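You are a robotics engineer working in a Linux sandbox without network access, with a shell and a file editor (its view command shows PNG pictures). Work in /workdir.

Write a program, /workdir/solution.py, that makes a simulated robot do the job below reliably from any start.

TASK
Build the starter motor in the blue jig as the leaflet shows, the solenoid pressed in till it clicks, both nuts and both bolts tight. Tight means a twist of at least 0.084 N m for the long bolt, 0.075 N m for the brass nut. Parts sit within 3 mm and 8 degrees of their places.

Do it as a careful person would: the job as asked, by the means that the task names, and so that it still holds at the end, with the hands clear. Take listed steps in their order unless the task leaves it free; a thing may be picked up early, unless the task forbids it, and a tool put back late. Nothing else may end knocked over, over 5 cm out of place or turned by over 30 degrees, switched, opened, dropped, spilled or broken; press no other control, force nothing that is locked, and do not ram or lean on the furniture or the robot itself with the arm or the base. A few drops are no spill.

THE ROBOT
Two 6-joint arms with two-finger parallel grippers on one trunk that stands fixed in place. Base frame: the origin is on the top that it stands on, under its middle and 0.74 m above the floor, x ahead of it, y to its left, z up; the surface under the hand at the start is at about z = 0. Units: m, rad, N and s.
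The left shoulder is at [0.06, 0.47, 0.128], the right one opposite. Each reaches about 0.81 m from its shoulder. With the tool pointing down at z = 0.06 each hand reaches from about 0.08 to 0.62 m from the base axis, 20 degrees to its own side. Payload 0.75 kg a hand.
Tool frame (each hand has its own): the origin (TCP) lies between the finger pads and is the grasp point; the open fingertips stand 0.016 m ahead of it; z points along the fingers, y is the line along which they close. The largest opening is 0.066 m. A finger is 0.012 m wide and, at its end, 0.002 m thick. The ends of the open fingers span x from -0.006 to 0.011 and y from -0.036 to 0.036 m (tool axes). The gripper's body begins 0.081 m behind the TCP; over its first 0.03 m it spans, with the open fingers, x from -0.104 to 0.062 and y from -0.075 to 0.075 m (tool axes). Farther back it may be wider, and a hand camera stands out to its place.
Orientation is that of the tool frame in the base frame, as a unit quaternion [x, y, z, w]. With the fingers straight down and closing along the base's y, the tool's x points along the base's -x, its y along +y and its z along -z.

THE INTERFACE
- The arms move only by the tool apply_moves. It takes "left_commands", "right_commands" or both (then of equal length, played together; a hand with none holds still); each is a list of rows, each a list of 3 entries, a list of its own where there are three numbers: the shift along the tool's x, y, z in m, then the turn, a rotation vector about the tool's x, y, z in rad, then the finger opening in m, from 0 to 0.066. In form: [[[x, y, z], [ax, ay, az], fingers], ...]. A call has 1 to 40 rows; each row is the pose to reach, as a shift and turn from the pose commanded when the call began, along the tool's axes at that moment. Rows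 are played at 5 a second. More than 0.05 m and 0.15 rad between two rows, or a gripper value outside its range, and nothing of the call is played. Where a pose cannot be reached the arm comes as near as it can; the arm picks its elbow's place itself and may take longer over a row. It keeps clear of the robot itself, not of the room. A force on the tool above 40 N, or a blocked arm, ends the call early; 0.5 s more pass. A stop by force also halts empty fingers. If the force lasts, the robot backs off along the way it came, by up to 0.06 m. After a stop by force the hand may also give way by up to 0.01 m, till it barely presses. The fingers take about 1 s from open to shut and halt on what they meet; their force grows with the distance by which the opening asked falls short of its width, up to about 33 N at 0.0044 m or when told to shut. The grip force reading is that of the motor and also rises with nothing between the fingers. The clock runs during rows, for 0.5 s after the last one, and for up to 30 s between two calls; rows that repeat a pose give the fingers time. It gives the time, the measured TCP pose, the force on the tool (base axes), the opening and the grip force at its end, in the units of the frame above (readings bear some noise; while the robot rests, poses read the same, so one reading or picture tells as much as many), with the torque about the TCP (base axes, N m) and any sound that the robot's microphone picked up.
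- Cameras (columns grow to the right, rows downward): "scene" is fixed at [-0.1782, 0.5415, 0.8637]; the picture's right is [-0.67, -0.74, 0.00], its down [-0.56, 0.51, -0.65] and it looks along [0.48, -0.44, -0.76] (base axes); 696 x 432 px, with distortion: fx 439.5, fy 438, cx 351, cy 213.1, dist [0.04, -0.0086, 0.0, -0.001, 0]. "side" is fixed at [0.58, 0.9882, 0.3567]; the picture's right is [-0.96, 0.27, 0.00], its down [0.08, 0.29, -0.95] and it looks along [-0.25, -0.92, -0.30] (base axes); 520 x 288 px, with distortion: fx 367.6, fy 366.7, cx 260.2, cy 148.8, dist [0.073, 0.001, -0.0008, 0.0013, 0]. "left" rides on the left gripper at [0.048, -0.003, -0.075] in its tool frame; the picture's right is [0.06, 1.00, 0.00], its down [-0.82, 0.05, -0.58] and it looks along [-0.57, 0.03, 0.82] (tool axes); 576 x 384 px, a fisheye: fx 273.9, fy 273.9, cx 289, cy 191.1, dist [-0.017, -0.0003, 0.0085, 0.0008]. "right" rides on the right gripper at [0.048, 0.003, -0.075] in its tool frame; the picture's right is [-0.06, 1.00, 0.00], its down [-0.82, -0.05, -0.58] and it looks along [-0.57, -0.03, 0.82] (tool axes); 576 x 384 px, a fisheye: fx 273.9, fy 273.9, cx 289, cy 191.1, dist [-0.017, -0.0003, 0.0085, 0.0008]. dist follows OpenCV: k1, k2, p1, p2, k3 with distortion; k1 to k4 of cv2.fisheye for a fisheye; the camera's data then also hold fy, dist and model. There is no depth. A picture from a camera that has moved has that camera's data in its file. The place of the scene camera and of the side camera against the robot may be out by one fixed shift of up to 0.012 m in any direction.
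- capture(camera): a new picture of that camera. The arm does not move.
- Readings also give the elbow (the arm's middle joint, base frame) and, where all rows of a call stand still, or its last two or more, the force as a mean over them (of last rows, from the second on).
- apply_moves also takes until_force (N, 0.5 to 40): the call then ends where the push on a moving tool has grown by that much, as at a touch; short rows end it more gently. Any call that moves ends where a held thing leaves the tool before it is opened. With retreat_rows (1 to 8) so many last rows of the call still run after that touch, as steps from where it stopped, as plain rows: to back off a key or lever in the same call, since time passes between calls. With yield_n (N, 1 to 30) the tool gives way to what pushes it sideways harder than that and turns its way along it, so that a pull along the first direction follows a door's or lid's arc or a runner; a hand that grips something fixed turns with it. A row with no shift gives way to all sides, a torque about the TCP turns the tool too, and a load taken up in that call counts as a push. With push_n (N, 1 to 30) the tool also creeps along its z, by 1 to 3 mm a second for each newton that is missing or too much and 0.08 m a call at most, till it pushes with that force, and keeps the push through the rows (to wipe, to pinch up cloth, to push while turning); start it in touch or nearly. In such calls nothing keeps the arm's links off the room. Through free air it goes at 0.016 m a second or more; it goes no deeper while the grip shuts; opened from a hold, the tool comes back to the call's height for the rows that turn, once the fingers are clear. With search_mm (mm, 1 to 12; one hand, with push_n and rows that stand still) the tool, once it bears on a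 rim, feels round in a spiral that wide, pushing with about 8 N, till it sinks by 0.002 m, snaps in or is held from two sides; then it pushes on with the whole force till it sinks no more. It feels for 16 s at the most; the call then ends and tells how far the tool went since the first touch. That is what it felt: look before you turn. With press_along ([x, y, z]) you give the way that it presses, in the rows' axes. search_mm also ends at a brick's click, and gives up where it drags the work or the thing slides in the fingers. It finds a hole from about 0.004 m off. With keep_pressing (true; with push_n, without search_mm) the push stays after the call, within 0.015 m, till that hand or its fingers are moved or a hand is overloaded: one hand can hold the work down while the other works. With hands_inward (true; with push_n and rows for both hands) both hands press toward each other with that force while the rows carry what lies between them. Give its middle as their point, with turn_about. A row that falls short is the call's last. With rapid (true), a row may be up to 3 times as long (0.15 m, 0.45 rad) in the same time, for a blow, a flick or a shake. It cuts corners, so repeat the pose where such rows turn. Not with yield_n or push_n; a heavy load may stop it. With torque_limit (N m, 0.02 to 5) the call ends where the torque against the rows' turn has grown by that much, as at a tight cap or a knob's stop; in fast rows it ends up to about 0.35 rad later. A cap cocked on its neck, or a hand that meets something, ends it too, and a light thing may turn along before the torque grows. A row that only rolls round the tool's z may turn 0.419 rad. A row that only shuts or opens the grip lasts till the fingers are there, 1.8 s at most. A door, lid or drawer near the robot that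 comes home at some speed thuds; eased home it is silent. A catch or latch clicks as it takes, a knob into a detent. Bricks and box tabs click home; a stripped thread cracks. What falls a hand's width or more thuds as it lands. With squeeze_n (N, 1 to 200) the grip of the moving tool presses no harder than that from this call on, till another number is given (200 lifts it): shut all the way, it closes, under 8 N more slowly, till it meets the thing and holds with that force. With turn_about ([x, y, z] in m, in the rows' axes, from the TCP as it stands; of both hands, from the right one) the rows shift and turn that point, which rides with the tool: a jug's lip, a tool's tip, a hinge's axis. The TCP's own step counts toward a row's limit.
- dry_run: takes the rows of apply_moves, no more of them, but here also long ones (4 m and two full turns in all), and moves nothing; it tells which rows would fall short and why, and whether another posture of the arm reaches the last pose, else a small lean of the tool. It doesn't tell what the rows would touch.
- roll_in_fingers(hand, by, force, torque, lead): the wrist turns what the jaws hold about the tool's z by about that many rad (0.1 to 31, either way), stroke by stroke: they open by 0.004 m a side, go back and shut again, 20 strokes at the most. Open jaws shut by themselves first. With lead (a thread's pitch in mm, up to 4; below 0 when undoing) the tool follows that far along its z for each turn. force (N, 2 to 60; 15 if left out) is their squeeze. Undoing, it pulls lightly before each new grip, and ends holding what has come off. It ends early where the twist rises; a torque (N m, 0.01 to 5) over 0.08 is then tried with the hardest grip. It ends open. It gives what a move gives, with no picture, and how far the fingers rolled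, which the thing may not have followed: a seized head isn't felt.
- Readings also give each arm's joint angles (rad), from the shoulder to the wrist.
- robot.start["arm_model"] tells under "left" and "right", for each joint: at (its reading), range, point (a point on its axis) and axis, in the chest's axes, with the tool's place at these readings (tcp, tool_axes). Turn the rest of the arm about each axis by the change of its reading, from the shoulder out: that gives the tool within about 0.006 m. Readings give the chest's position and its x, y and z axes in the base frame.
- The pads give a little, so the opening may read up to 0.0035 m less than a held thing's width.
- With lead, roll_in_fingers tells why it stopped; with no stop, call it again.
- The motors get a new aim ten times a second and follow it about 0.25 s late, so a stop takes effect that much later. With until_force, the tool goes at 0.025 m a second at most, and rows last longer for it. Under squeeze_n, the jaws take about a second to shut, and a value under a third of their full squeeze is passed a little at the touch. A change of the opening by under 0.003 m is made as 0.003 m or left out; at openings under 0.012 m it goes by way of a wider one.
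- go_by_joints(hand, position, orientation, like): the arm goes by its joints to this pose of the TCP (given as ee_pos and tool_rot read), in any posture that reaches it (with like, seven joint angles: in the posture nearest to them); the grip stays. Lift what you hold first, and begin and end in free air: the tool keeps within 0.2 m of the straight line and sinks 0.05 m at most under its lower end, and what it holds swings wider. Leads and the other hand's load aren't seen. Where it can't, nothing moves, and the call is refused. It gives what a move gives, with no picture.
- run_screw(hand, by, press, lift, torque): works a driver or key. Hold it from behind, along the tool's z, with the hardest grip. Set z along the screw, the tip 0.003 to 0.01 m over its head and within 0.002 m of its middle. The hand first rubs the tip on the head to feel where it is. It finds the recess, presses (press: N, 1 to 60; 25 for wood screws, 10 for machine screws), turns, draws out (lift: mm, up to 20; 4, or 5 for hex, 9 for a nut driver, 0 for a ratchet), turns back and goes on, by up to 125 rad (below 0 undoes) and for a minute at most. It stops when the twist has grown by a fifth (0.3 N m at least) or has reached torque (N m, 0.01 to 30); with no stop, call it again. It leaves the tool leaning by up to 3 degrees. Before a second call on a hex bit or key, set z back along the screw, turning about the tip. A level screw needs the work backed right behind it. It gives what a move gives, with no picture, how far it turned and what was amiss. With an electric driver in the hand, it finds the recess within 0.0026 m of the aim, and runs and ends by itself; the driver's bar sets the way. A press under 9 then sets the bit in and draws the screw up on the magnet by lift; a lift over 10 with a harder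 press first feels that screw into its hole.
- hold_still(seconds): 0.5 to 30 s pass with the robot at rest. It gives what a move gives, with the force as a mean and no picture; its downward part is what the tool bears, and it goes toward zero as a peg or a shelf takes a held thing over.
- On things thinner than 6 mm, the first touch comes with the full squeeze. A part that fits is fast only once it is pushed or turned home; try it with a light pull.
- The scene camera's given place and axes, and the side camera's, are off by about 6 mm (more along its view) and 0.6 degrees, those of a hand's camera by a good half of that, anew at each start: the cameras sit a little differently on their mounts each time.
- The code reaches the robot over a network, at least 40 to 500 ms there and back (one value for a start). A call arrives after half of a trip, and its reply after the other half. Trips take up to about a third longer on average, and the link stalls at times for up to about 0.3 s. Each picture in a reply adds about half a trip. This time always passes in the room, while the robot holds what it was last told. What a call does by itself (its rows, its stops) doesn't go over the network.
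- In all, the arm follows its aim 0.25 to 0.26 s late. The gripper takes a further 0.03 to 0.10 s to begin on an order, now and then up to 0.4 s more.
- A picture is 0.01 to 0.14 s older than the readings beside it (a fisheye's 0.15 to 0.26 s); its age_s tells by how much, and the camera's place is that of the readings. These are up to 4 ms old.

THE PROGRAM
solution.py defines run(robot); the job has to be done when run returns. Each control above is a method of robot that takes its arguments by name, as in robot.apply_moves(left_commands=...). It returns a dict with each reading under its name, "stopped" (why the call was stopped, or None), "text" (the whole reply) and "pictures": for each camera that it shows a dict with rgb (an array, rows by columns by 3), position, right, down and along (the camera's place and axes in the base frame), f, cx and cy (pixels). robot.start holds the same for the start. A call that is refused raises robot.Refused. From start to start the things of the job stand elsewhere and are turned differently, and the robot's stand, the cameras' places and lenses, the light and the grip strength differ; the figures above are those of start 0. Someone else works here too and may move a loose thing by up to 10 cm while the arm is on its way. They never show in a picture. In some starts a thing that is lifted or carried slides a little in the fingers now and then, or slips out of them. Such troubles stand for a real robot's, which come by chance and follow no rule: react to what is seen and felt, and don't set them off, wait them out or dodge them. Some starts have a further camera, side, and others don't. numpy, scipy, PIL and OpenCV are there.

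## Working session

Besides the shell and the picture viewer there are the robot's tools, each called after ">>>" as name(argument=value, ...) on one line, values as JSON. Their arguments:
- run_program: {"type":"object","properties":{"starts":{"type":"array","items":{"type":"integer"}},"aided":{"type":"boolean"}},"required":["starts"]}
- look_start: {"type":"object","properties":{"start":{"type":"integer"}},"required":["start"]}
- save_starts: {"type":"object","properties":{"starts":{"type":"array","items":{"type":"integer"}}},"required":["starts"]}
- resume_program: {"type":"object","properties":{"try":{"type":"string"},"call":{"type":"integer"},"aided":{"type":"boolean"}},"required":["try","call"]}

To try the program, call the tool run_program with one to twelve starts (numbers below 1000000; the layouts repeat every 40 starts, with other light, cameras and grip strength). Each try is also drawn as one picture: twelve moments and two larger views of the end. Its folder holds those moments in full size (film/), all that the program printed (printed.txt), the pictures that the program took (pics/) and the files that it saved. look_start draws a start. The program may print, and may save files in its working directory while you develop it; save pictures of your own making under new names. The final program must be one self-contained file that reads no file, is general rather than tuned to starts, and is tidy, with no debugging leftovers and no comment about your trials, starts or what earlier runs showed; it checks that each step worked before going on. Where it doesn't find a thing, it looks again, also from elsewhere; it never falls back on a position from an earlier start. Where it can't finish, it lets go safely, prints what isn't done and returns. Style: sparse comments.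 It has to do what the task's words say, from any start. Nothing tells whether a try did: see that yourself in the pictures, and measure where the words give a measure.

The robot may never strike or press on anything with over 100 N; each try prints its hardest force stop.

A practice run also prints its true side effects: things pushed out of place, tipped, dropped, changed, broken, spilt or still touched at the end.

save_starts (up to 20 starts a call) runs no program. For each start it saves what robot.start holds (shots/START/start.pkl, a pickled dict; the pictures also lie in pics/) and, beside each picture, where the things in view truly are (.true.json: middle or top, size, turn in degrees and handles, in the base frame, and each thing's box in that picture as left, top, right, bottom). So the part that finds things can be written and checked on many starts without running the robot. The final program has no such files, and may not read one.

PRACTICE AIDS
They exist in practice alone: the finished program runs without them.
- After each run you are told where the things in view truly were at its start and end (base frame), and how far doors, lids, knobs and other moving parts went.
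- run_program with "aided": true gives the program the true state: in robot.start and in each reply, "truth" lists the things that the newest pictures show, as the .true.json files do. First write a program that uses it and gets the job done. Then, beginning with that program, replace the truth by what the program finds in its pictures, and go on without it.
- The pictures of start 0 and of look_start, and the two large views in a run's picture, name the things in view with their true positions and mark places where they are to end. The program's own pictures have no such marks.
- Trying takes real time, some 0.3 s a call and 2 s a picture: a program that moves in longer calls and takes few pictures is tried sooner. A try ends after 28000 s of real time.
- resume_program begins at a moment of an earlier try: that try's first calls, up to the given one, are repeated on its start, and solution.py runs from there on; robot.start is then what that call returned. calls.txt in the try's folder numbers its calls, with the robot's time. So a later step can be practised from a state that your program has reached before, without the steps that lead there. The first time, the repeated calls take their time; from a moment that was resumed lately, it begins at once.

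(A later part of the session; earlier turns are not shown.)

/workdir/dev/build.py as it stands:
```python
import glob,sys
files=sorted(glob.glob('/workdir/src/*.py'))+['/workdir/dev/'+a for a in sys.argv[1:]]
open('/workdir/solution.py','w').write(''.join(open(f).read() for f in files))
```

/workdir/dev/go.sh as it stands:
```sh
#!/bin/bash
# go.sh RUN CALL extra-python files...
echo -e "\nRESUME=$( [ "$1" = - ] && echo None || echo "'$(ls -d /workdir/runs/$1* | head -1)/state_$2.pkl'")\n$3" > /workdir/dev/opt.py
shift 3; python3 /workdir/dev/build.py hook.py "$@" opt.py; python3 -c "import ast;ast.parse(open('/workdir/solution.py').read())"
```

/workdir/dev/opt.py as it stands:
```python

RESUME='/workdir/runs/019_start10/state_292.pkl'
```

```bash
cd /workdir; wc -l src/*.py dev/*.py dev/*.tpl dev/go.sh; cat src/a_geom.py src/b_solid.py
```

```text
   107 src/a_geom.py
   192 src/b_solid.py
   160 src/c_models.py
   239 src/d_vision.py
   227 src/e_arm.py
   166 src/f_room.py
   143 src/g_look.py
   105 src/h_plan.py
   195 src/i_skills.py
    21 dev/b1.py
    38 dev/b2.py
    46 dev/b3.py
     3 dev/build.py
    70 dev/bundle.py
    85 dev/calib.py
    35 dev/core0.py
    52 dev/core1.py
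    18 dev/e1.py
    34 dev/e2.py
    25 dev/e3.py
    48 dev/e4.py
    61 dev/hook.py
    11 dev/k1.py
    24 dev/k2.py
    21 dev/kin0.py
    15 dev/leaf.py
    21 dev/lib.py
     3 dev/opt.py
    15 dev/ov.py
    15 dev/p1.py
    17 dev/show.py
     6 dev/sub.py
     7 dev/t1.py
    12 dev/t2.py
     7 dev/t3.py
     6 dev/t4.py
    10 dev/t5.py
    18 dev/t6.py
     4 dev/t7.py
    17 dev/t8.py
    24 dev/tpl.py
    55 dev/util.py
    16 dev/v1.py
     6 dev/v2.py
    36 dev/wcam.py
    28 dev/x1.py
    16 dev/x2.py
    18 dev/x3.py
    56 dev/x4.py
    19 dev/x5.py
   160 dev/models.tpl
     4 dev/go.sh
  2737 total
"""Builds the geared starter motor in the blue jig.

Every thing is found by fitting a solid model to the edges in the pictures. Lengths are in
metres, except in the model tables, which are in millimetres. Poses are 4 x 4 matrices.
"""
import functools

import cv2
import numpy as np
from scipy import ndimage
from scipy.sparse.csgraph import dijkstra
from scipy.spatial import ConvexHull, cKDTree
from scipy.spatial.transform import Rotation

cv2.setNumThreads(1)
MM = 1e-3
DEG = np.pi / 180
EX, EY, EZ = np.eye(3)


# ---------------------------------------------------------------- geometry

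def unit(v):
    v = np.asarray(v, float)
    return v / np.maximum(np.linalg.norm(v, axis=-1, keepdims=True), 1e-12)


def norm(v):
    return float(np.linalg.norm(v))


def wrap(angle, period=2 * np.pi):
    return (angle + period / 2) % period - period / 2


def pose(place=(0, 0, 0), axes=None):
    T = np.eye(4)
    T[:3, 3] = place
    if axes is not None:
        T[:3, :3] = axes
    return T


def shift(x=0.0, y=0.0, z=0.0):
    return pose((x, y, z))


def turn(vector):
    return pose(axes=cv2.Rodrigues(np.asarray(vector, float))[0])


def rx(a):
    return turn(a * EX)


def ry(a):
    return turn(a * EY)


def rz(a):
    return turn(a * EZ)


def inv(T):
    back = np.swapaxes(T, -1, -2).copy()
    back[..., :3, 3] = -np.einsum('...i,...ij->...j', T[..., :3, 3], T[..., :3, :3])
    back[..., 3, :3] = 0
    return back


def apply(T, points):
    return np.asarray(points) @ np.swapaxes(T[..., :3, :3], -1, -2) + (T[:3, 3] if T.ndim == 2 else T[..., None, :3, 3])


def twist(xi):
    return pose(xi[:3], turn(xi[3:])[:3, :3])


def untwist(T):
    return np.r_[T[:3, 3], Rotation.from_matrix(T[:3, :3]).as_rotvec()]


def adjoint(T):
    A = np.zeros((6, 6))
    A[:3, :3] = A[3:, 3:] = T[:3, :3]
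    A[:3, 3:] = np.cross(T[:3, 3], T[:3, :3].T).T
    return A


def heading(v):
    return float(np.arctan2(v[1], v[0]))


def between(a, b):
    """The shortest turn that takes direction a to direction b."""
    axis = np.cross(a, b)
    return turn(unit(axis) * np.arctan2(norm(axis), np.dot(a, b)))


def lean_of(T):
    return float(np.arccos(np.clip(T[2, 2], -1, 1)))


def upright(T):
    """The pose with its z axis stood up, at the same place."""
    return pose(T[:3, 3], between(T[:3, 2], EZ)[:3, :3] @ T[:3, :3])


# ---------------------------------------------------------------- solid models

DARK, STEEL, BRASS, COPPER, CREAM, BLUE, WOOD, GOLD, OLIVE, WHITE = range(1, 11)
CUT = 0


def spaced(a, b, step):
    n = max(1, int(round(norm(b - a) / step)))
    return a + (b - a) * ((np.arange(n) + 0.5) / n)[:, None]


class Turned:
    """An outline of (radius, height) pairs, anticlockwise, spun about an upright axis."""

    def __init__(self, stuff, outline, at=(0, 0)):
        self.stuff, self.outline, self.at = stuff, np.array(outline, float), np.array(at, float)
        r, low, high = self.outline[:, 0].max(), self.outline[:, 1].min(), self.outline[:, 1].max()
        self.box = np.array([[*(self.at - r), low], [*(self.at + r), high]])

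    def holds(self, x, y, z):
        r, inside = np.hypot(x - self.at[0], y - self.at[1]), False
        for (r0, z0), (r1, z1) in zip(self.outline, np.roll(self.outline, -1, 0)):
            if z0 != z1 and r0 + r1 > 0:
                inside = inside ^ (((z0 > z) != (z1 > z)) & (r < r0 + (z - z0) * (r1 - r0) / (z1 - z0)))
        return inside

    def edges(self, step):
        ends = np.roll(self.outline, -1, 0)
        normals = unit((ends - self.outline)[:, ::-1] * [1, -1])

        def spun(rz_pair, angle):
            return np.c_[rz_pair[0] * np.cos(angle), rz_pair[0] * np.sin(angle), np.full(len(angle), rz_pair[1])]

        centre = np.r_[self.at, 0]
        for k, (a, b) in enumerate(zip(self.outline, ends)):
            if a[0] > 0:
                t = np.linspace(0, 2 * np.pi, max(14, int(2 * np.pi * a[0] / step)), endpoint=False)
                yield spun(a, t) + centre, spun((1, 0), t + np.pi / 2), spun(normals[k - 1], t), spun(normals[k], t)
            if normals[k, 0] > 0.3 and norm(b - a) > 1.6:
                t = np.linspace(0, 2 * np.pi, 40, endpoint=False)
                for p in spaced(a, b, step):
                    yield (spun(p, t) + centre, spun(unit(b - a), t),
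                           spun(normals[k], t - t[1] / 2), spun(normals[k], t + t[1] / 2))


class Convex:
    """The convex hull of some corners."""

    def __init__(self, stuff, corners):
        self.stuff, self.hull = stuff, ConvexHull(corners)
        self.planes = np.unique(self.hull.equations.round(6), axis=0)
        self.box = np.array([self.hull.min_bound, self.hull.max_bound])

    def holds(self, x, y, z):
        inside = True
        for a, b, c, d in sorted(self.planes, key=lambda plane: abs(plane[2])):
            inside = inside & (a * x + b * y + d + (c * z if c else 0) < 0)
        return inside

    def edges(self, step):
        hull = self.hull
        for i, others in enumerate(hull.neighbors):
            for k, j in enumerate(others):
                n1, n2 = hull.equations[i, :3], hull.equations[j, :3]
                if i < j and n1 @ n2 < 0.9999:
                    a, b = hull.points[np.delete(hull.simplices[i], k)]
                    p = spaced(a, b, step)
                    yield p, *(np.tile(v, (len(p), 1)) for v in (unit(b - a), n1, n2))


def tube(stuff, outer, z0, z1, inner=0, at=(0, 0)):
    return Turned(stuff, [(inner, z0), (outer, z0), (outer, z1), (inner, z1)], at)


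def polar(r, degrees):
    return r * np.cos(degrees * DEG), r * np.sin(degrees * DEG)


def prism(stuff, corners, z0, z1):
    return Convex(stuff, [(x, y, z) for x, y in corners for z in (z0, z1)])


def plate(stuff, discs, z0, z1):
    """A flat piece stretched round some (x, y, radius) discs."""
    rim = [np.add((x, y), polar(r, a)) for x, y, r in discs
           for a in np.linspace(0, 360, 4 * int(np.clip(r * 0.6, 4, 16)), endpoint=False)]
    return prism(stuff, rim, z0, z1)


def block(stuff, x0, x1, y0, y1, z0, z1, rounded=0, degrees=0):
    corners = [(x, y) for x in (x0 + rounded, x1 - rounded) for y in (y0 + rounded, y1 - rounded)]
    corners = np.array(corners) @ rz(degrees * DEG)[:2, :2].T
    return plate(stuff, [(x, y, rounded) for x, y in corners], z0, z1) if rounded else prism(stuff, corners, z0, z1)


def hexagon(stuff, flats, z0, z1, at=(0, 0)):
    return prism(stuff, [np.add(at, polar(flats / np.sqrt(3), a)) for a in range(0, 360, 60)], z0, z1)


def wire(stuff, r, *points):
    pieces = []
        across = between(EZ, unit(np.subtract(b, a)))[:3, :2]
        ring = np.array([across @ polar(r, angle) for angle in range(0, 360, 30)])
        pieces.append(Convex(stuff, np.r_[ring + a, ring + b]))
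    return pieces


class Shape:
    """Solids added, or cut away, in order; keeps sampled edges, a skin and a voxel grid."""

    def __init__(self, solids, step=2.0, cell=1.0):
        self.solids = solids
        boxes = np.array([s.box for s in solids if s.stuff])
        low, high = boxes[:, 0].min(0), boxes[:, 1].max(0)
        self.low, self.high, self.cell = low * MM, high * MM, cell * MM
        self.middle, self.radius = (low + high) / 2 * MM, norm(high - low) / 2 * MM
        self._sample_edges(step)
        self._fill_grid(low, high, cell, step)

    def _holds(self, points):
        inside = np.zeros(len(points), bool)
        for s in self.solids:
            near = np.flatnonzero(((points > s.box[0]) & (points < s.box[1])).all(1))
            inside[near[s.holds(*points[near].T)]] = s.stuff != CUT
        return inside

    def _sample_edges(self, step):
        P, T, A, B = (np.concatenate(x) for x in zip(*(e for s in self.solids for e in s.edges(step))))
        dot = (A * B).sum(1)
        crease = dot < np.cos(32 * DEG)
        signs = np.array([(1, 1), (1, -1), (-1, 1), (-1, -1)])
        filled = []
        for a, b in signs:
            way = unit((a - b * dot)[:, None] * A + (b - a * dot)[:, None] * B)
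            filled.append(self._holds(P + 0.3 * way))
        filled = np.array(filled).T
        count = filled.sum(1)
        facing = np.where((count == 1)[:, None], -signs[filled.argmax(1)], signs[filled.argmin(1)])
        facing[~crease] = 1
        keep = np.where(crease, count % 2 == 1, filled[:, 3] & ~filled[:, 0])
        _, first = np.unique(np.c_[P / 0.3, np.abs(T) * 2].round()[keep], axis=0, return_index=True)
        keep = np.flatnonzero(keep)[np.random.default_rng(0).permutation(first)]
        self.points, self.tangents = (P[keep] * MM).astype('f4'), T[keep].astype('f4')
        self.faces = np.array([A * facing[:, :1], B * facing[:, 1:]], 'f4')[:, keep]
        self.crease = crease[keep]

    def _fill_grid(self, low, high, cell, step):
        axes = [np.arange(a - 1.5 * cell + 0.01, b + 2 * cell, cell) for a, b in zip(low, high)]
        self.origin = np.array([a[0] for a in axes]) * MM
        self.grid = np.zeros([len(a) for a in axes], np.uint8)
        for s in self.solids:
            part = tuple(slice(*np.searchsorted(a, span)) for a, span in zip(axes, s.box.T))
            inside = s.holds(*np.ix_(*(a[k] for a, k in zip(axes, part))))
            self.grid[part][np.broadcast_to(inside, self.grid[part].shape)] = s.stuff
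        full = self.grid > 0
        cells = np.argwhere(full & ~ndimage.binary_erosion(full))
        self.surface = cKDTree(self.origin + cells * self.cell)
        cells = cells[np.random.default_rng(0).permutation(len(cells))]
        cells = cells[np.sort(np.unique((cells * cell / step / 1.25).astype(int), axis=0, return_index=True)[1])]
        around = np.argwhere(np.ones((3, 3, 3))) - 1
        self.skin_normals = unit(-sum(full[tuple((cells + k).T)][:, None] * k for k in around))
        self.skin_stuff = self.grid[tuple(cells.T)]
        self.skin = self.origin + (cells + 0.5 * self.skin_normals) * self.cell

    def distance(self, points, most):
        """How far points in the shape's frame are from it, up to most; below zero inside."""
        cells = np.clip(((points - self.origin) / self.cell + 0.5).astype(int), 0, np.array(self.grid.shape) - 1)
        away = np.minimum(self.surface.query(points, distance_upper_bound=most + self.cell)[0], most + self.cell)
        return np.where(self.grid[tuple(cells.T)] > 0, -away, away) - 0.5 * self.cell

    def hides(self, points, eye):
        """Which of the points this shape hides from the eye; all in the shape's frame."""
        start = ((points - self.origin) / self.cell + 0.5).astype('f4')
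        way = unit(eye - points).astype('f4') + np.float32(1e-9)
        size = np.array(self.grid.shape, 'f4')
        t0, t1 = (0.01 - start) / way, (size - 0.01 - start) / way
        enter = np.maximum(np.minimum(t0, t1).max(1), 0)
        leave = np.minimum(np.maximum(t0, t1).min(1), np.linalg.norm(eye - points, axis=1) / self.cell)
        hidden = np.zeros(len(points), bool)
        live = np.flatnonzero(enter < leave)
        steps = np.arange(24, dtype='f4')
        while len(live):
            t = np.minimum(enter[live, None] + steps, leave[live, None].astype('f4'))
            i, j, k = ((start[live, a, None] + way[live, a, None] * t).astype(np.int32) for a in range(3))
            hit = self.grid[i, j, k].any(1)
            hidden[live[hit]] = True
            enter[live] += len(steps)
            live = live[~hit & (enter[live] < leave[live])]
        return hidden
```

```bash
cd /workdir; cat src/c_models.py
```

```text
PINS = [polar(51.8, 180), polar(51.8, -54.4)]
EARS = [(0, 42), (0, -42)]
SIDE_BORE = (64, 0)
STUDS = [(0, 15.4), (0, -15.4)]
PLANET_PINS = [polar(15.2, a) for a in (90, 210, 330)]
EYE = (64, 15.4)


def finger(side):
    """One finger in the tool's axes, with the inner face of its tip at y = 0."""
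    def piece(*corners):
        faces = [(x, 0.098 * (16 - z), 0.9 + 24.9 * (16 - max(z, -35)) / 50, z) for x, z in corners]
        return Convex(DARK, [(x, side * y, z) for x, inner, outer, z in faces for y in (inner, outer)])

    knee, back = (17.5, -37), (-22.3, -37)
    return Shape([piece((-3.1, 16), (7.6, 16), knee, back),
                  piece(knee, (25, -44), (26, -49), (23, -53), (-25.5, -53), back),
                  piece((19, -53), (19, -81), (-19, -81), (-19, -53))], 1.2, 1)


def make_fingerp():
    return finger(1)


def make_fingerm():
    return finger(-1)


def make_jig():
    return Shape([
        block(BLUE, -94.8, 105, -65.9, 60, 0, 7.8, rounded=7.9),
        block(BLUE, -65.5, 59.9, -49.4, -40.1, 7.8, 46.3), block(BLUE, -65.5, 59.9, 34.4, 43.7, 7.8, 46.3),
        block(BLUE, -69.7, 63.9, -55.9, 48.1, 46.3, 53.7, rounded=6), tube(CUT, 28.3, 46.3, 53.7),
        *[Turned(STEEL, [(0, 53.7), (4, 53.7), (4, 59.6), (2.4, 62.4), (0, 62.4)], at) for at in PINS],
        *[tube(STEEL, 6.8, 7.8, 9, at=(x, y)) for x in (-83, 93.2) for y in (-54.1, 48.1)]], 3, 1.5)


def make_nose():
    return Shape([
        tube(STEEL, 24.7, 0, 11.9), plate(STEEL, [(0, 0, 39.8), *[(x, y, 11) for x, y in PINS]], 11.9, 19.2),
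        tube(STEEL, 35.2, 19.2, 55.6), plate(STEEL, [(0, 0, 36.6), (*SIDE_BORE, 28.6)], 55.6, 66.6),
        *[plate(STEEL, [(x, y, 7.7), (x, y * 0.75, 10.7)], 55.6, 66.6) for x, y in EARS],
        tube(STEEL, 23.4, 39.8, 55.6, at=SIDE_BORE), tube(STEEL, 1.9, 66.6, 72, at=(84.9, 0)),
        Turned(CUT, [(0, 0), (16.7, 0), (16.7, 31.5), (22, 31.5), (26.8, 29.8), (26.8, 53.5), (30.5, 53.5),
                     (30.5, 66.6), (0, 66.6)]),
        tube(CUT, 15.2, 57.6, 66.6, at=SIDE_BORE), tube(CUT, 11.8, 41.2, 57.6, at=SIDE_BORE),
        *[tube(CUT, 4.7, 11.9, 19.2, at=at) for at in PINS], *[tube(CUT, 3.4, 55.6, 66.6, at=at) for at in EARS]])


def make_pinion():
    return Shape([
        tube(DARK, 11.3, 0, 24.8), tube(DARK, 7.8, 24.8, 32.1),
        Turned(OLIVE, [(0, 32.1), (15.8, 32.1), (19.6, 35.2), (19.6, 55.8), (18.1, 58.3), (0, 58.3)]),
        tube(STEEL, 12.9, 58.3, 76),
        Turned(CUT, [(0, 0), (5.9, 0), (5.9, 73.5), (8, 76), (0, 76)])], 1.5, 0.7)


def make_ring():
    return Shape([
        tube(CREAM, 30, 0, 25), tube(CUT, 27.4, 22, 25), tube(CUT, 24.2, 4.2, 22),
        tube(CUT, 6.5, 0, 4.2)], 1.5, 0.7)


def make_carrier():
    return Shape([
        tube(STEEL, 5.5, 0, 61), tube(STEEL, 21.9, 61, 64.7),
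        *[Turned(STEEL, [(0, 64.7), (2.9, 64.7), (2.9, 75.3), (2.9 - 1.2, 75.3 + 1.3), (0, 75.3 + 1.3)], at)
          for at in PLANET_PINS]], 1.2, 0.6)


def make_planet():
    return Shape([tube(DARK, 9.9, 0, 12), Turned(COPPER, [(2.4, 0), (5, 0), (5, 12.4), (2.4, 12.4)]),
                  tube(CUT, 2.4, 0, 13)], 1, 0.5)


def make_bearing():
    return Shape([tube(WHITE, 26.9, 0, 2), tube(WHITE, 10.5, 2, 10.5),
                  Turned(CUT, [(0, 0), (6.8, 0), (6.8, 7.5), (8.1, 10.5), (0, 10.5)])], 1.5, 0.5)


def make_armature():
    return Shape([
        tube(DARK, 5.4, 0, 12.5), tube(STEEL, 5.6, 12.5, 24.5),
        Turned(COPPER, [(0, 24.5), (14.8, 24.5), (19.1, 27.6), (22.1, 33.4), (0, 33.4)]), tube(STEEL, 22.2, 33.4, 71.9),
        Turned(COPPER, [(0, 71.9), (20.1, 71.9), (20.6, 79), (13.9, 87.6), (13.9, 107.2), (0, 107.2)]),
        Turned(STEEL, [(0, 107.2), (3.9, 107.2), (3.9, 119), (4.1, 120), (0, 120)])], 1.5, 0.7)


def make_barrel():
    return Shape([tube(DARK, 32.6, 0, 90, 30.1), tube(DARK, 30.1, 22.9, 68.1, 23.4)], 2, 0.8)


def make_plunger():
    return Shape([Turned(STEEL, [(0, 0), (10.9 - 1.5, 0), (10.9, 1.5), (10.9, 42.5), (10.9 - 1.5, 44), (0, 44)])], 1.2, 0.6)


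def make_solenoid():
    return Shape([
        tube(STEEL, 14.9, 0, 7.3, 11.5), tube(GOLD, 25.6, 7.3, 66.5), tube(DARK, 25.1, 66.5, 74.7),
        *[tube(DARK, 5.8, 74.7, 79.8, at=at) for at in STUDS],
        *[Turned(COPPER, [(0, 79.8), (2.9, 79.8), (2.9, 96), (3.1, 97), (0, 97)], at) for at in STUDS],
        block(BRASS, 14.6, 14.7, -3, 3, 74.7, 85), tube(CUT, 2, 7.3, 11, at=(20, 0))], 1.5, 0.7)


def make_brushes():
    holders = ((OLIVE, 45), (DARK, 135), (OLIVE, 225), (DARK, 315))
    pigtail = [(21.9, -0.3, 11.8), (21.6, 9.5, 14.3), (14, 21.4, 3.6)]
    return Shape([
        tube(OLIVE, 33, 0, 1.6, 14.9),
        *[block(stuff, 16.6, 27.8, -5.7, 5.7, 1.6, 11.6, degrees=angle) for stuff, angle in holders],
        *[piece for _, angle in holders[:3] for piece in wire(COPPER, 1.3, *apply(rz(angle * DEG), pigtail))],
        block(DARK, 25.3, 39.6, -5.2, 5.2, 4.9, 12.5, degrees=6.5),
        *wire(DARK, 2.7, (39, 5, 9.1), (44.4, 6.1, 5.8), (47.2, 8, -8.4), (54, 11.5, -12.2)),
        tube(COPPER, 8.6, -13.8, -13.8 + 1.2, 5.2, at=EYE)], 1.5, 0.6)


def make_cover():
    notch = (-30, 55.9)
    return Shape([
        tube(DARK, 35.4, 0, 22.9, 33.3), prism(CUT, [(0, 0), *[polar(60, a) for a in notch]], 0, 22.9),
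        *[block(DARK, 33.3, 35.4, 0, side, 0, 22.9, degrees=a) for a, side in zip(notch, (-0.8, 0.8))],
        Turned(DARK, [(0, 22.9), (35.4, 22.9), (35.4, 23.2), (10.1, 25.6), (10.1, 37.5), (0, 37.5)]),
        *[tube(DARK, 7.4, 5.3, 24.5, 4.2, at) for at in EARS]], 1.5, 0.7)


def make_nut():
    return Shape([tube(BRASS, 8, 0, 2), hexagon(BRASS, 11, 2, 9), tube(CUT, 4, 0, 9)], 0.8, 0.4)


def make_bolt():
    return Shape([tube(STEEL, 2.5, 0, 125.4), tube(STEEL, 6.7, 125.4, 125.4 + 1.5), hexagon(STEEL, 10.4, 125.4 + 1.5, 134)], 1, 0.5)


def make_palm():
    return Shape([block(DARK, -24, 24, -78, 78, -112, -80), block(DARK, -30, 30, -32, 32, -260, -112),
                  block(DARK, 24, 64, -14, 14, -100, -66), block(DARK, -106, -30, -42, 42, -150, -104)], 12, 4)


def make_rack():
    return Shape([block(WOOD, -31, 31, -115, 115, 0, 42),
                  *[tube(CUT, r, 4, 42, at=(0, y)) for y, r in ((-78, 13), (0, 7), (78, 7))]], 4, 2)


def make_pad():
    return Shape([block(WOOD, -42, 42, -32, 32, 0, 20)], 3, 2)


def make_stand():
    return Shape([block(WOOD, -48, 48, -29, 29, 0, 35),
                  *[tube(CUT, 3.5, 4, 35, at=(x, 0)) for x in (-22, 22)]], 3, 1.5)


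def make_leaflet():
    return Shape([Convex(WHITE, [(x, y, z) for x, z in ((0, 0), (155, 260), (175, 260), (175, 0)) for y in (-200, 200)])], 20, 8)


@functools.cache
def shape_of(name):
    return globals()['make_' + name]()
```

```bash
cd /workdir; cat src/d_vision.py
```

```text
# ---------------------------------------------------------------- pictures and model fitting

class Picture:
    def __init__(self, data):
        self.rgb = np.asarray(data['rgb'], np.uint8)
        self.size = np.array(self.rgb.shape[1::-1])
        self.focal = np.array([data['f'], data.get('fy', data['f'])])
        self.centre = np.array([data['cx'], data['cy']])
        self.dist = np.array(data.get('dist', np.zeros(5)), float)
        self.fisheye = data.get('model') == 'fisheye'
        axes = np.array([data['right'], data['down'], data['along']]).T
        self.given = pose(data['position'], Rotation.from_matrix(axes).as_matrix())
        self.blocked = np.zeros(self.rgb.shape[:2], np.uint8)
        if self.fisheye:
            self.blocked += 1
            cv2.circle(self.blocked, tuple(int(c) for c in self.centre), 280, 0, -1)

    def slopes(self):
        tone = np.sqrt(cv2.GaussianBlur(self.rgb.astype('f4'), (0, 0), 0.7) + 6) * 20
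        tone = cv2.transform(tone, np.array([[0.3, 0.5, 0.2], [0.7, 0, -0.7], [-0.4, 0.8, -0.4]], 'f4'))
        return [cv2.Scharr(tone, -1, *d, scale=1 / 32) for d in ((1, 0), (0, 1))]

    def ridges(self):
        """Edge strength (0 to 255), blurred and sharp, for each of eight directions of the normal."""
        gx, gy = self.slopes
        xx, xy, yy = (np.einsum('ijk,ijk->ij', a, b) for a, b in ((gx, gx), (gx, gy), (gy, gy)))
        maps = np.zeros((2, 8, *xx.shape), np.uint8)
        for i, (c, s) in enumerate(polar(1, 22.5 * i) for i in range(8)):
            across = float(c * c) * xx + float(2 * c * s) * xy + float(s * s) * yy
            g = np.sqrt(np.maximum(2.5 * across - 1.5 * (xx + yy), 0))
            g = (255 * g / (g + 5)).astype(np.uint8)
            maps[:, i] = cv2.GaussianBlur(cv2.dilate(g, None), (0, 0), 1.8), g
        maps[:, :, self.blocked > 0] = maps[:, :, [0, -1]] = maps[:, :, :, [0, -1]] = 40
        return maps

    def strength(self, pixels, normals, sharp):
        """Mean edge strength, 0 to 1, of outlines given as (..., n, 2) pixels."""
        ways = np.round(np.arctan2(normals[..., 1], normals[..., 0]) * 8 / np.pi).astype(int) % 8
        u, v = (np.clip((pixels[..., a] + 0.5).astype(int), 0, self.size[a] - 1) for a in (0, 1))
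        return self.ridges[int(sharp)][ways, v, u].mean(-1) / 255

    def pixels(self, points):
        """Pixels of points given in the camera's frame."""
        x, y, z = np.moveaxis(points, -1, 0)
        k = self.dist
        if self.fisheye:
            r = np.maximum(np.hypot(x, y), 1e-9)
            angle = np.minimum(np.arctan2(r, z), 1.5)
            a2 = angle * angle
            scale = angle * (1 + a2 * (k[0] + a2 * (k[1] + a2 * (k[2] + a2 * k[3])))) / r
            return np.stack([x * scale, y * scale], -1) * self.focal + self.centre
        z = np.maximum(z, 0.4 * np.hypot(x, y) + 1e-9)
        x, y = x / z, y / z
        r2 = np.minimum(x * x + y * y, 1.5)
        scale = 1 + r2 * (k[0] + r2 * (k[1] + r2 * k[4]))
        return np.stack([x * scale + 2 * k[2] * x * y + k[3] * (r2 + 2 * x * x),
                         y * scale + 2 * k[3] * x * y + k[2] * (r2 + 2 * y * y)], -1) * self.focal + self.centre

    def rays(self, pixels):
        """Unit directions of pixels in the camera's frame."""
        want = flat = (np.asarray(pixels, float) - self.centre) / self.focal
        for _ in range(4):
            r = np.maximum(np.linalg.norm(flat, axis=-1, keepdims=True), 1e-9)
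            rays = np.concatenate([flat * np.sin(r) / r, np.cos(r)] if self.fisheye else [flat, r * 0 + 1], -1)
            flat = flat + want - (self.pixels(rays) - self.centre) / self.focal
        return unit(rays)

    def shows(self, pixels):
        inside = ((pixels > 2) & (pixels < self.size - 3)).all(-1)
        u, v = np.moveaxis(np.where(inside[..., None], pixels + 0.5, 0).astype(int), -1, 0)
        return inside & (self.blocked[v, u] == 0)

    def contrast(self, pixels, normals):
        """Strength of the edges that cross the normals at these (n, m, 2) pixels."""
        where = pixels.astype('f4')
        gx, gy = (cv2.remap(g, where, None, cv2.INTER_LINEAR) for g in self.slopes)
        nx, ny = normals.T.astype('f4')[:, :, None, None]
        across, along = gx * nx + gy * ny, gy * nx - gx * ny
        return np.sqrt(np.maximum((across * across - 1.5 * along * along).sum(-1), 0))


def in_sight(picture, shape, M, points, normals, screens):
    """Which surface points of a shape at M (camera frame) the picture shows."""
    seen = picture.shows(picture.pixels(apply(M, points)))
    lifted = points + normals * shape.cell * 1.1
    for other, N in [(shape, M), *screens]:
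        k = np.flatnonzero(seen)
        back = inv(N)
        seen[k] = ~other.hides(apply(back @ M, lifted[k]), back[:3, 3])
    return seen


def outline(picture, shape, M, screens=(), most=400):
    """Indices of the shape's edge samples that should show as edges."""
    eye = inv(M)[:3, 3].astype('f4')
    a, b = np.einsum('fij,ij->fi', shape.faces, eye - shape.points)
    k = np.flatnonzero(np.where(shape.crease, (a > 0) | (b > 0), a * b < 0))
    k = k[picture.shows(picture.pixels(apply(M, shape.points[k])))][:3 * most]
    return k[in_sight(picture, shape, M, shape.points[k], unit(shape.faces[:, k].sum(0)), screens)][:most]


def across_edges(picture, shape, M, k):
    """Pixels of edge samples, the normals there, and how a twist of the shape moves the pixels."""
    points = shape.points[k].astype(float)
    steps = np.r_[np.zeros((1, 3)), np.eye(3) * 1e-5][:, None]
    pixels = picture.pixels(apply(M, points + steps))
    motion = np.moveaxis(pixels[1:] - pixels[0], 0, -1) / 1e-5
    along = unit(np.einsum('npa,na->np', motion, shape.tangents[k]))
    return pixels[0], along[:, ::-1] * [1, -1], np.concatenate([motion, np.cross(points[:, None], motion)], -1)


class Guess:
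    """A pose to be fitted, with its spread (m and rad) about a pivot, along the outer frame's axes."""

    def __init__(self, T, place, angle, pivot=(0, 0, 0)):
        self.T = self.prior = T
        A = adjoint(pose(-apply(T, pivot)) @ T)
        self.weight = A.T @ np.diag(np.r_[np.ones(3) / place, np.ones(3) / angle] ** 2) @ A
        self.spread = np.linalg.inv(self.weight)

    def moved(self):
        return untwist(inv(self.prior) @ self.T)


class Sight:
    """A shape in a picture. Both poses are chains of matrices and guesses, multiplied in order."""

    def __init__(self, picture, camera, shape, place, screens=(), trust=1.0):
        self.picture, self.camera, self.shape, self.place = picture, camera, shape, place
        self.screens, self.trust = screens, trust
        self.k = np.zeros(0, int)

    @staticmethod
    def product(chain):
        T = np.eye(4)
        for link in chain:
            T = T @ (link.T if isinstance(link, Guess) else link)
        return T

    def relative(self):
        return inv(self.product(self.camera)) @ self.product(self.place)

    def levers(self):
        """For each guess, the twist of the shape (own frame) per twist of the guess."""
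        back = inv(self.product(self.place))
        for chain, sign in ((self.place, 1), (self.camera, -1)):
            for i, link in enumerate(chain):
                if isinstance(link, Guess):
                    yield link, sign * adjoint(back @ self.product(chain[:i + 1]))

    def choose(self):
        view = inv(self.product(self.camera))
        screens = [(shape, view @ self.product(chain)) for shape, chain in self.screens]
        self.k = outline(self.picture, self.shape, self.relative(), screens)

    def search(self, reach):
        """Finds the edges within reach pixels of each sample."""
        pixels, normals, motion = across_edges(self.picture, self.shape, self.relative(), self.k)
        self.J = np.einsum('np,npa->na', normals, motion)
        steps = np.arange(-reach - 1, reach + 2.0)
        g = self.picture.contrast(pixels[:, None] + steps[:, None] * normals[:, None], normals)
        a, b, c = g[:, :-2], g[:, 1:-1], g[:, 2:]
        peak = (b > a) & (b >= c)
        self.offsets = steps[1:-1] + peak * 0.5 * (a - c) / np.minimum(a - 2 * b + c, -1e-6)
        self.strength = peak * b * b / (b * b + 16) * np.sqrt(b / (b.max(1, keepdims=True) + 1e-6))

    def pull(self, moved, blur):
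        gap = self.offsets - moved[:, None]
        w = self.strength * np.exp(-0.5 * (gap / blur) ** 2)
        total = w.sum(1) + 1e-9
        return (w * gap).sum(1) / total, total / (total + 0.25)

    def match(self):
        """The share of the expected edges that are there, 0 to 1."""
        if len(self.k) < 8:
            return 0.0
        self.search(3)
        return float(np.minimum((self.strength * np.exp(-0.5 * (self.offsets / 0.9) ** 2)).sum(1), 1).mean())


def fit(sights, guesses, blurs=(4, 2.5, 1.5, 1, 0.7)):
    """Moves the guesses until the model edges lie on the picture's, from coarse to fine."""
    slot = {id(g): slice(6 * i, 6 * i + 6) for i, g in enumerate(guesses)}
    n = 6 * len(guesses)
    for stage, blur in enumerate(blurs):
        rows = []
        for s in sights:
            if stage in (0, 2):
                s.choose()
            if len(s.k) >= 8:
                s.search(int(2.5 * blur + 2))
                A = np.zeros((6, n))
                for guess, lever in s.levers():
                    if id(guess) in slot:
                        A[:, slot[id(guess)]] += lever
                rows.append((s, s.J @ A))
        away = np.concatenate([g.moved() for g in guesses])
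        prior = np.zeros((n, n))
        for g in guesses:
            prior[slot[id(g)], slot[id(g)]] = g.weight
        x, H = np.zeros(n), prior
        for _ in range(4):
            H, b = prior.copy(), -prior @ (away + x)
            for s, J in rows:
                gap, w = s.pull(J @ x, blur)
                w = w * s.trust * min(0.5, 60 / len(w)) / (0.15 + 0.3 * blur * blur)
                H += (J.T * w) @ J
                b += J.T @ (w * gap)
            x += np.linalg.solve(H, b)
        spread = np.linalg.inv(H)
        for g in guesses:
            g.T = g.T @ twist(x[slot[id(g)]])
            g.spread = spread[slot[id(g)], slot[id(g)]]


def hunt(sights, guess, draws=3000):
    """Moves a guess to the best of many poses drawn from its spread."""
    root, rows = np.linalg.cholesky(guess.spread), []
    for s in sights:
        levers = [lever for link, lever in s.levers() if link is guess]
        if levers:
            s.choose()
        if levers and len(s.k) >= 8:
            pixels, normals, motion = across_edges(s.picture, s.shape, s.relative(), s.k[:100])
            rows.append((s.picture, pixels.astype('f4'), normals, (motion @ sum(levers) @ root).astype('f4')))
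    if not rows:
        return
    rng = np.random.default_rng(0)
    x = rng.normal(0, 1.3, (draws, 6)).astype('f4')
    x[0] = 0
    for size in (0.5, 0.3, 0.15, 0.07, 0):
        score = sum(len(pixels) * picture.strength(pixels + np.tensordot(x, motion, (1, 2)), normals, size < 0.2)
                    for picture, pixels, normals, motion in rows) / sum(len(row[1]) for row in rows)
        best = x[np.argsort(0.003 * (x * x).sum(1) - score)[:20]]
        x = np.r_[best, best.repeat(draws // 80, 0) + rng.normal(0, size, (draws // 80 * 20, 6))].astype('f4')
    guess.T = guess.T @ twist(root @ best[0])
```

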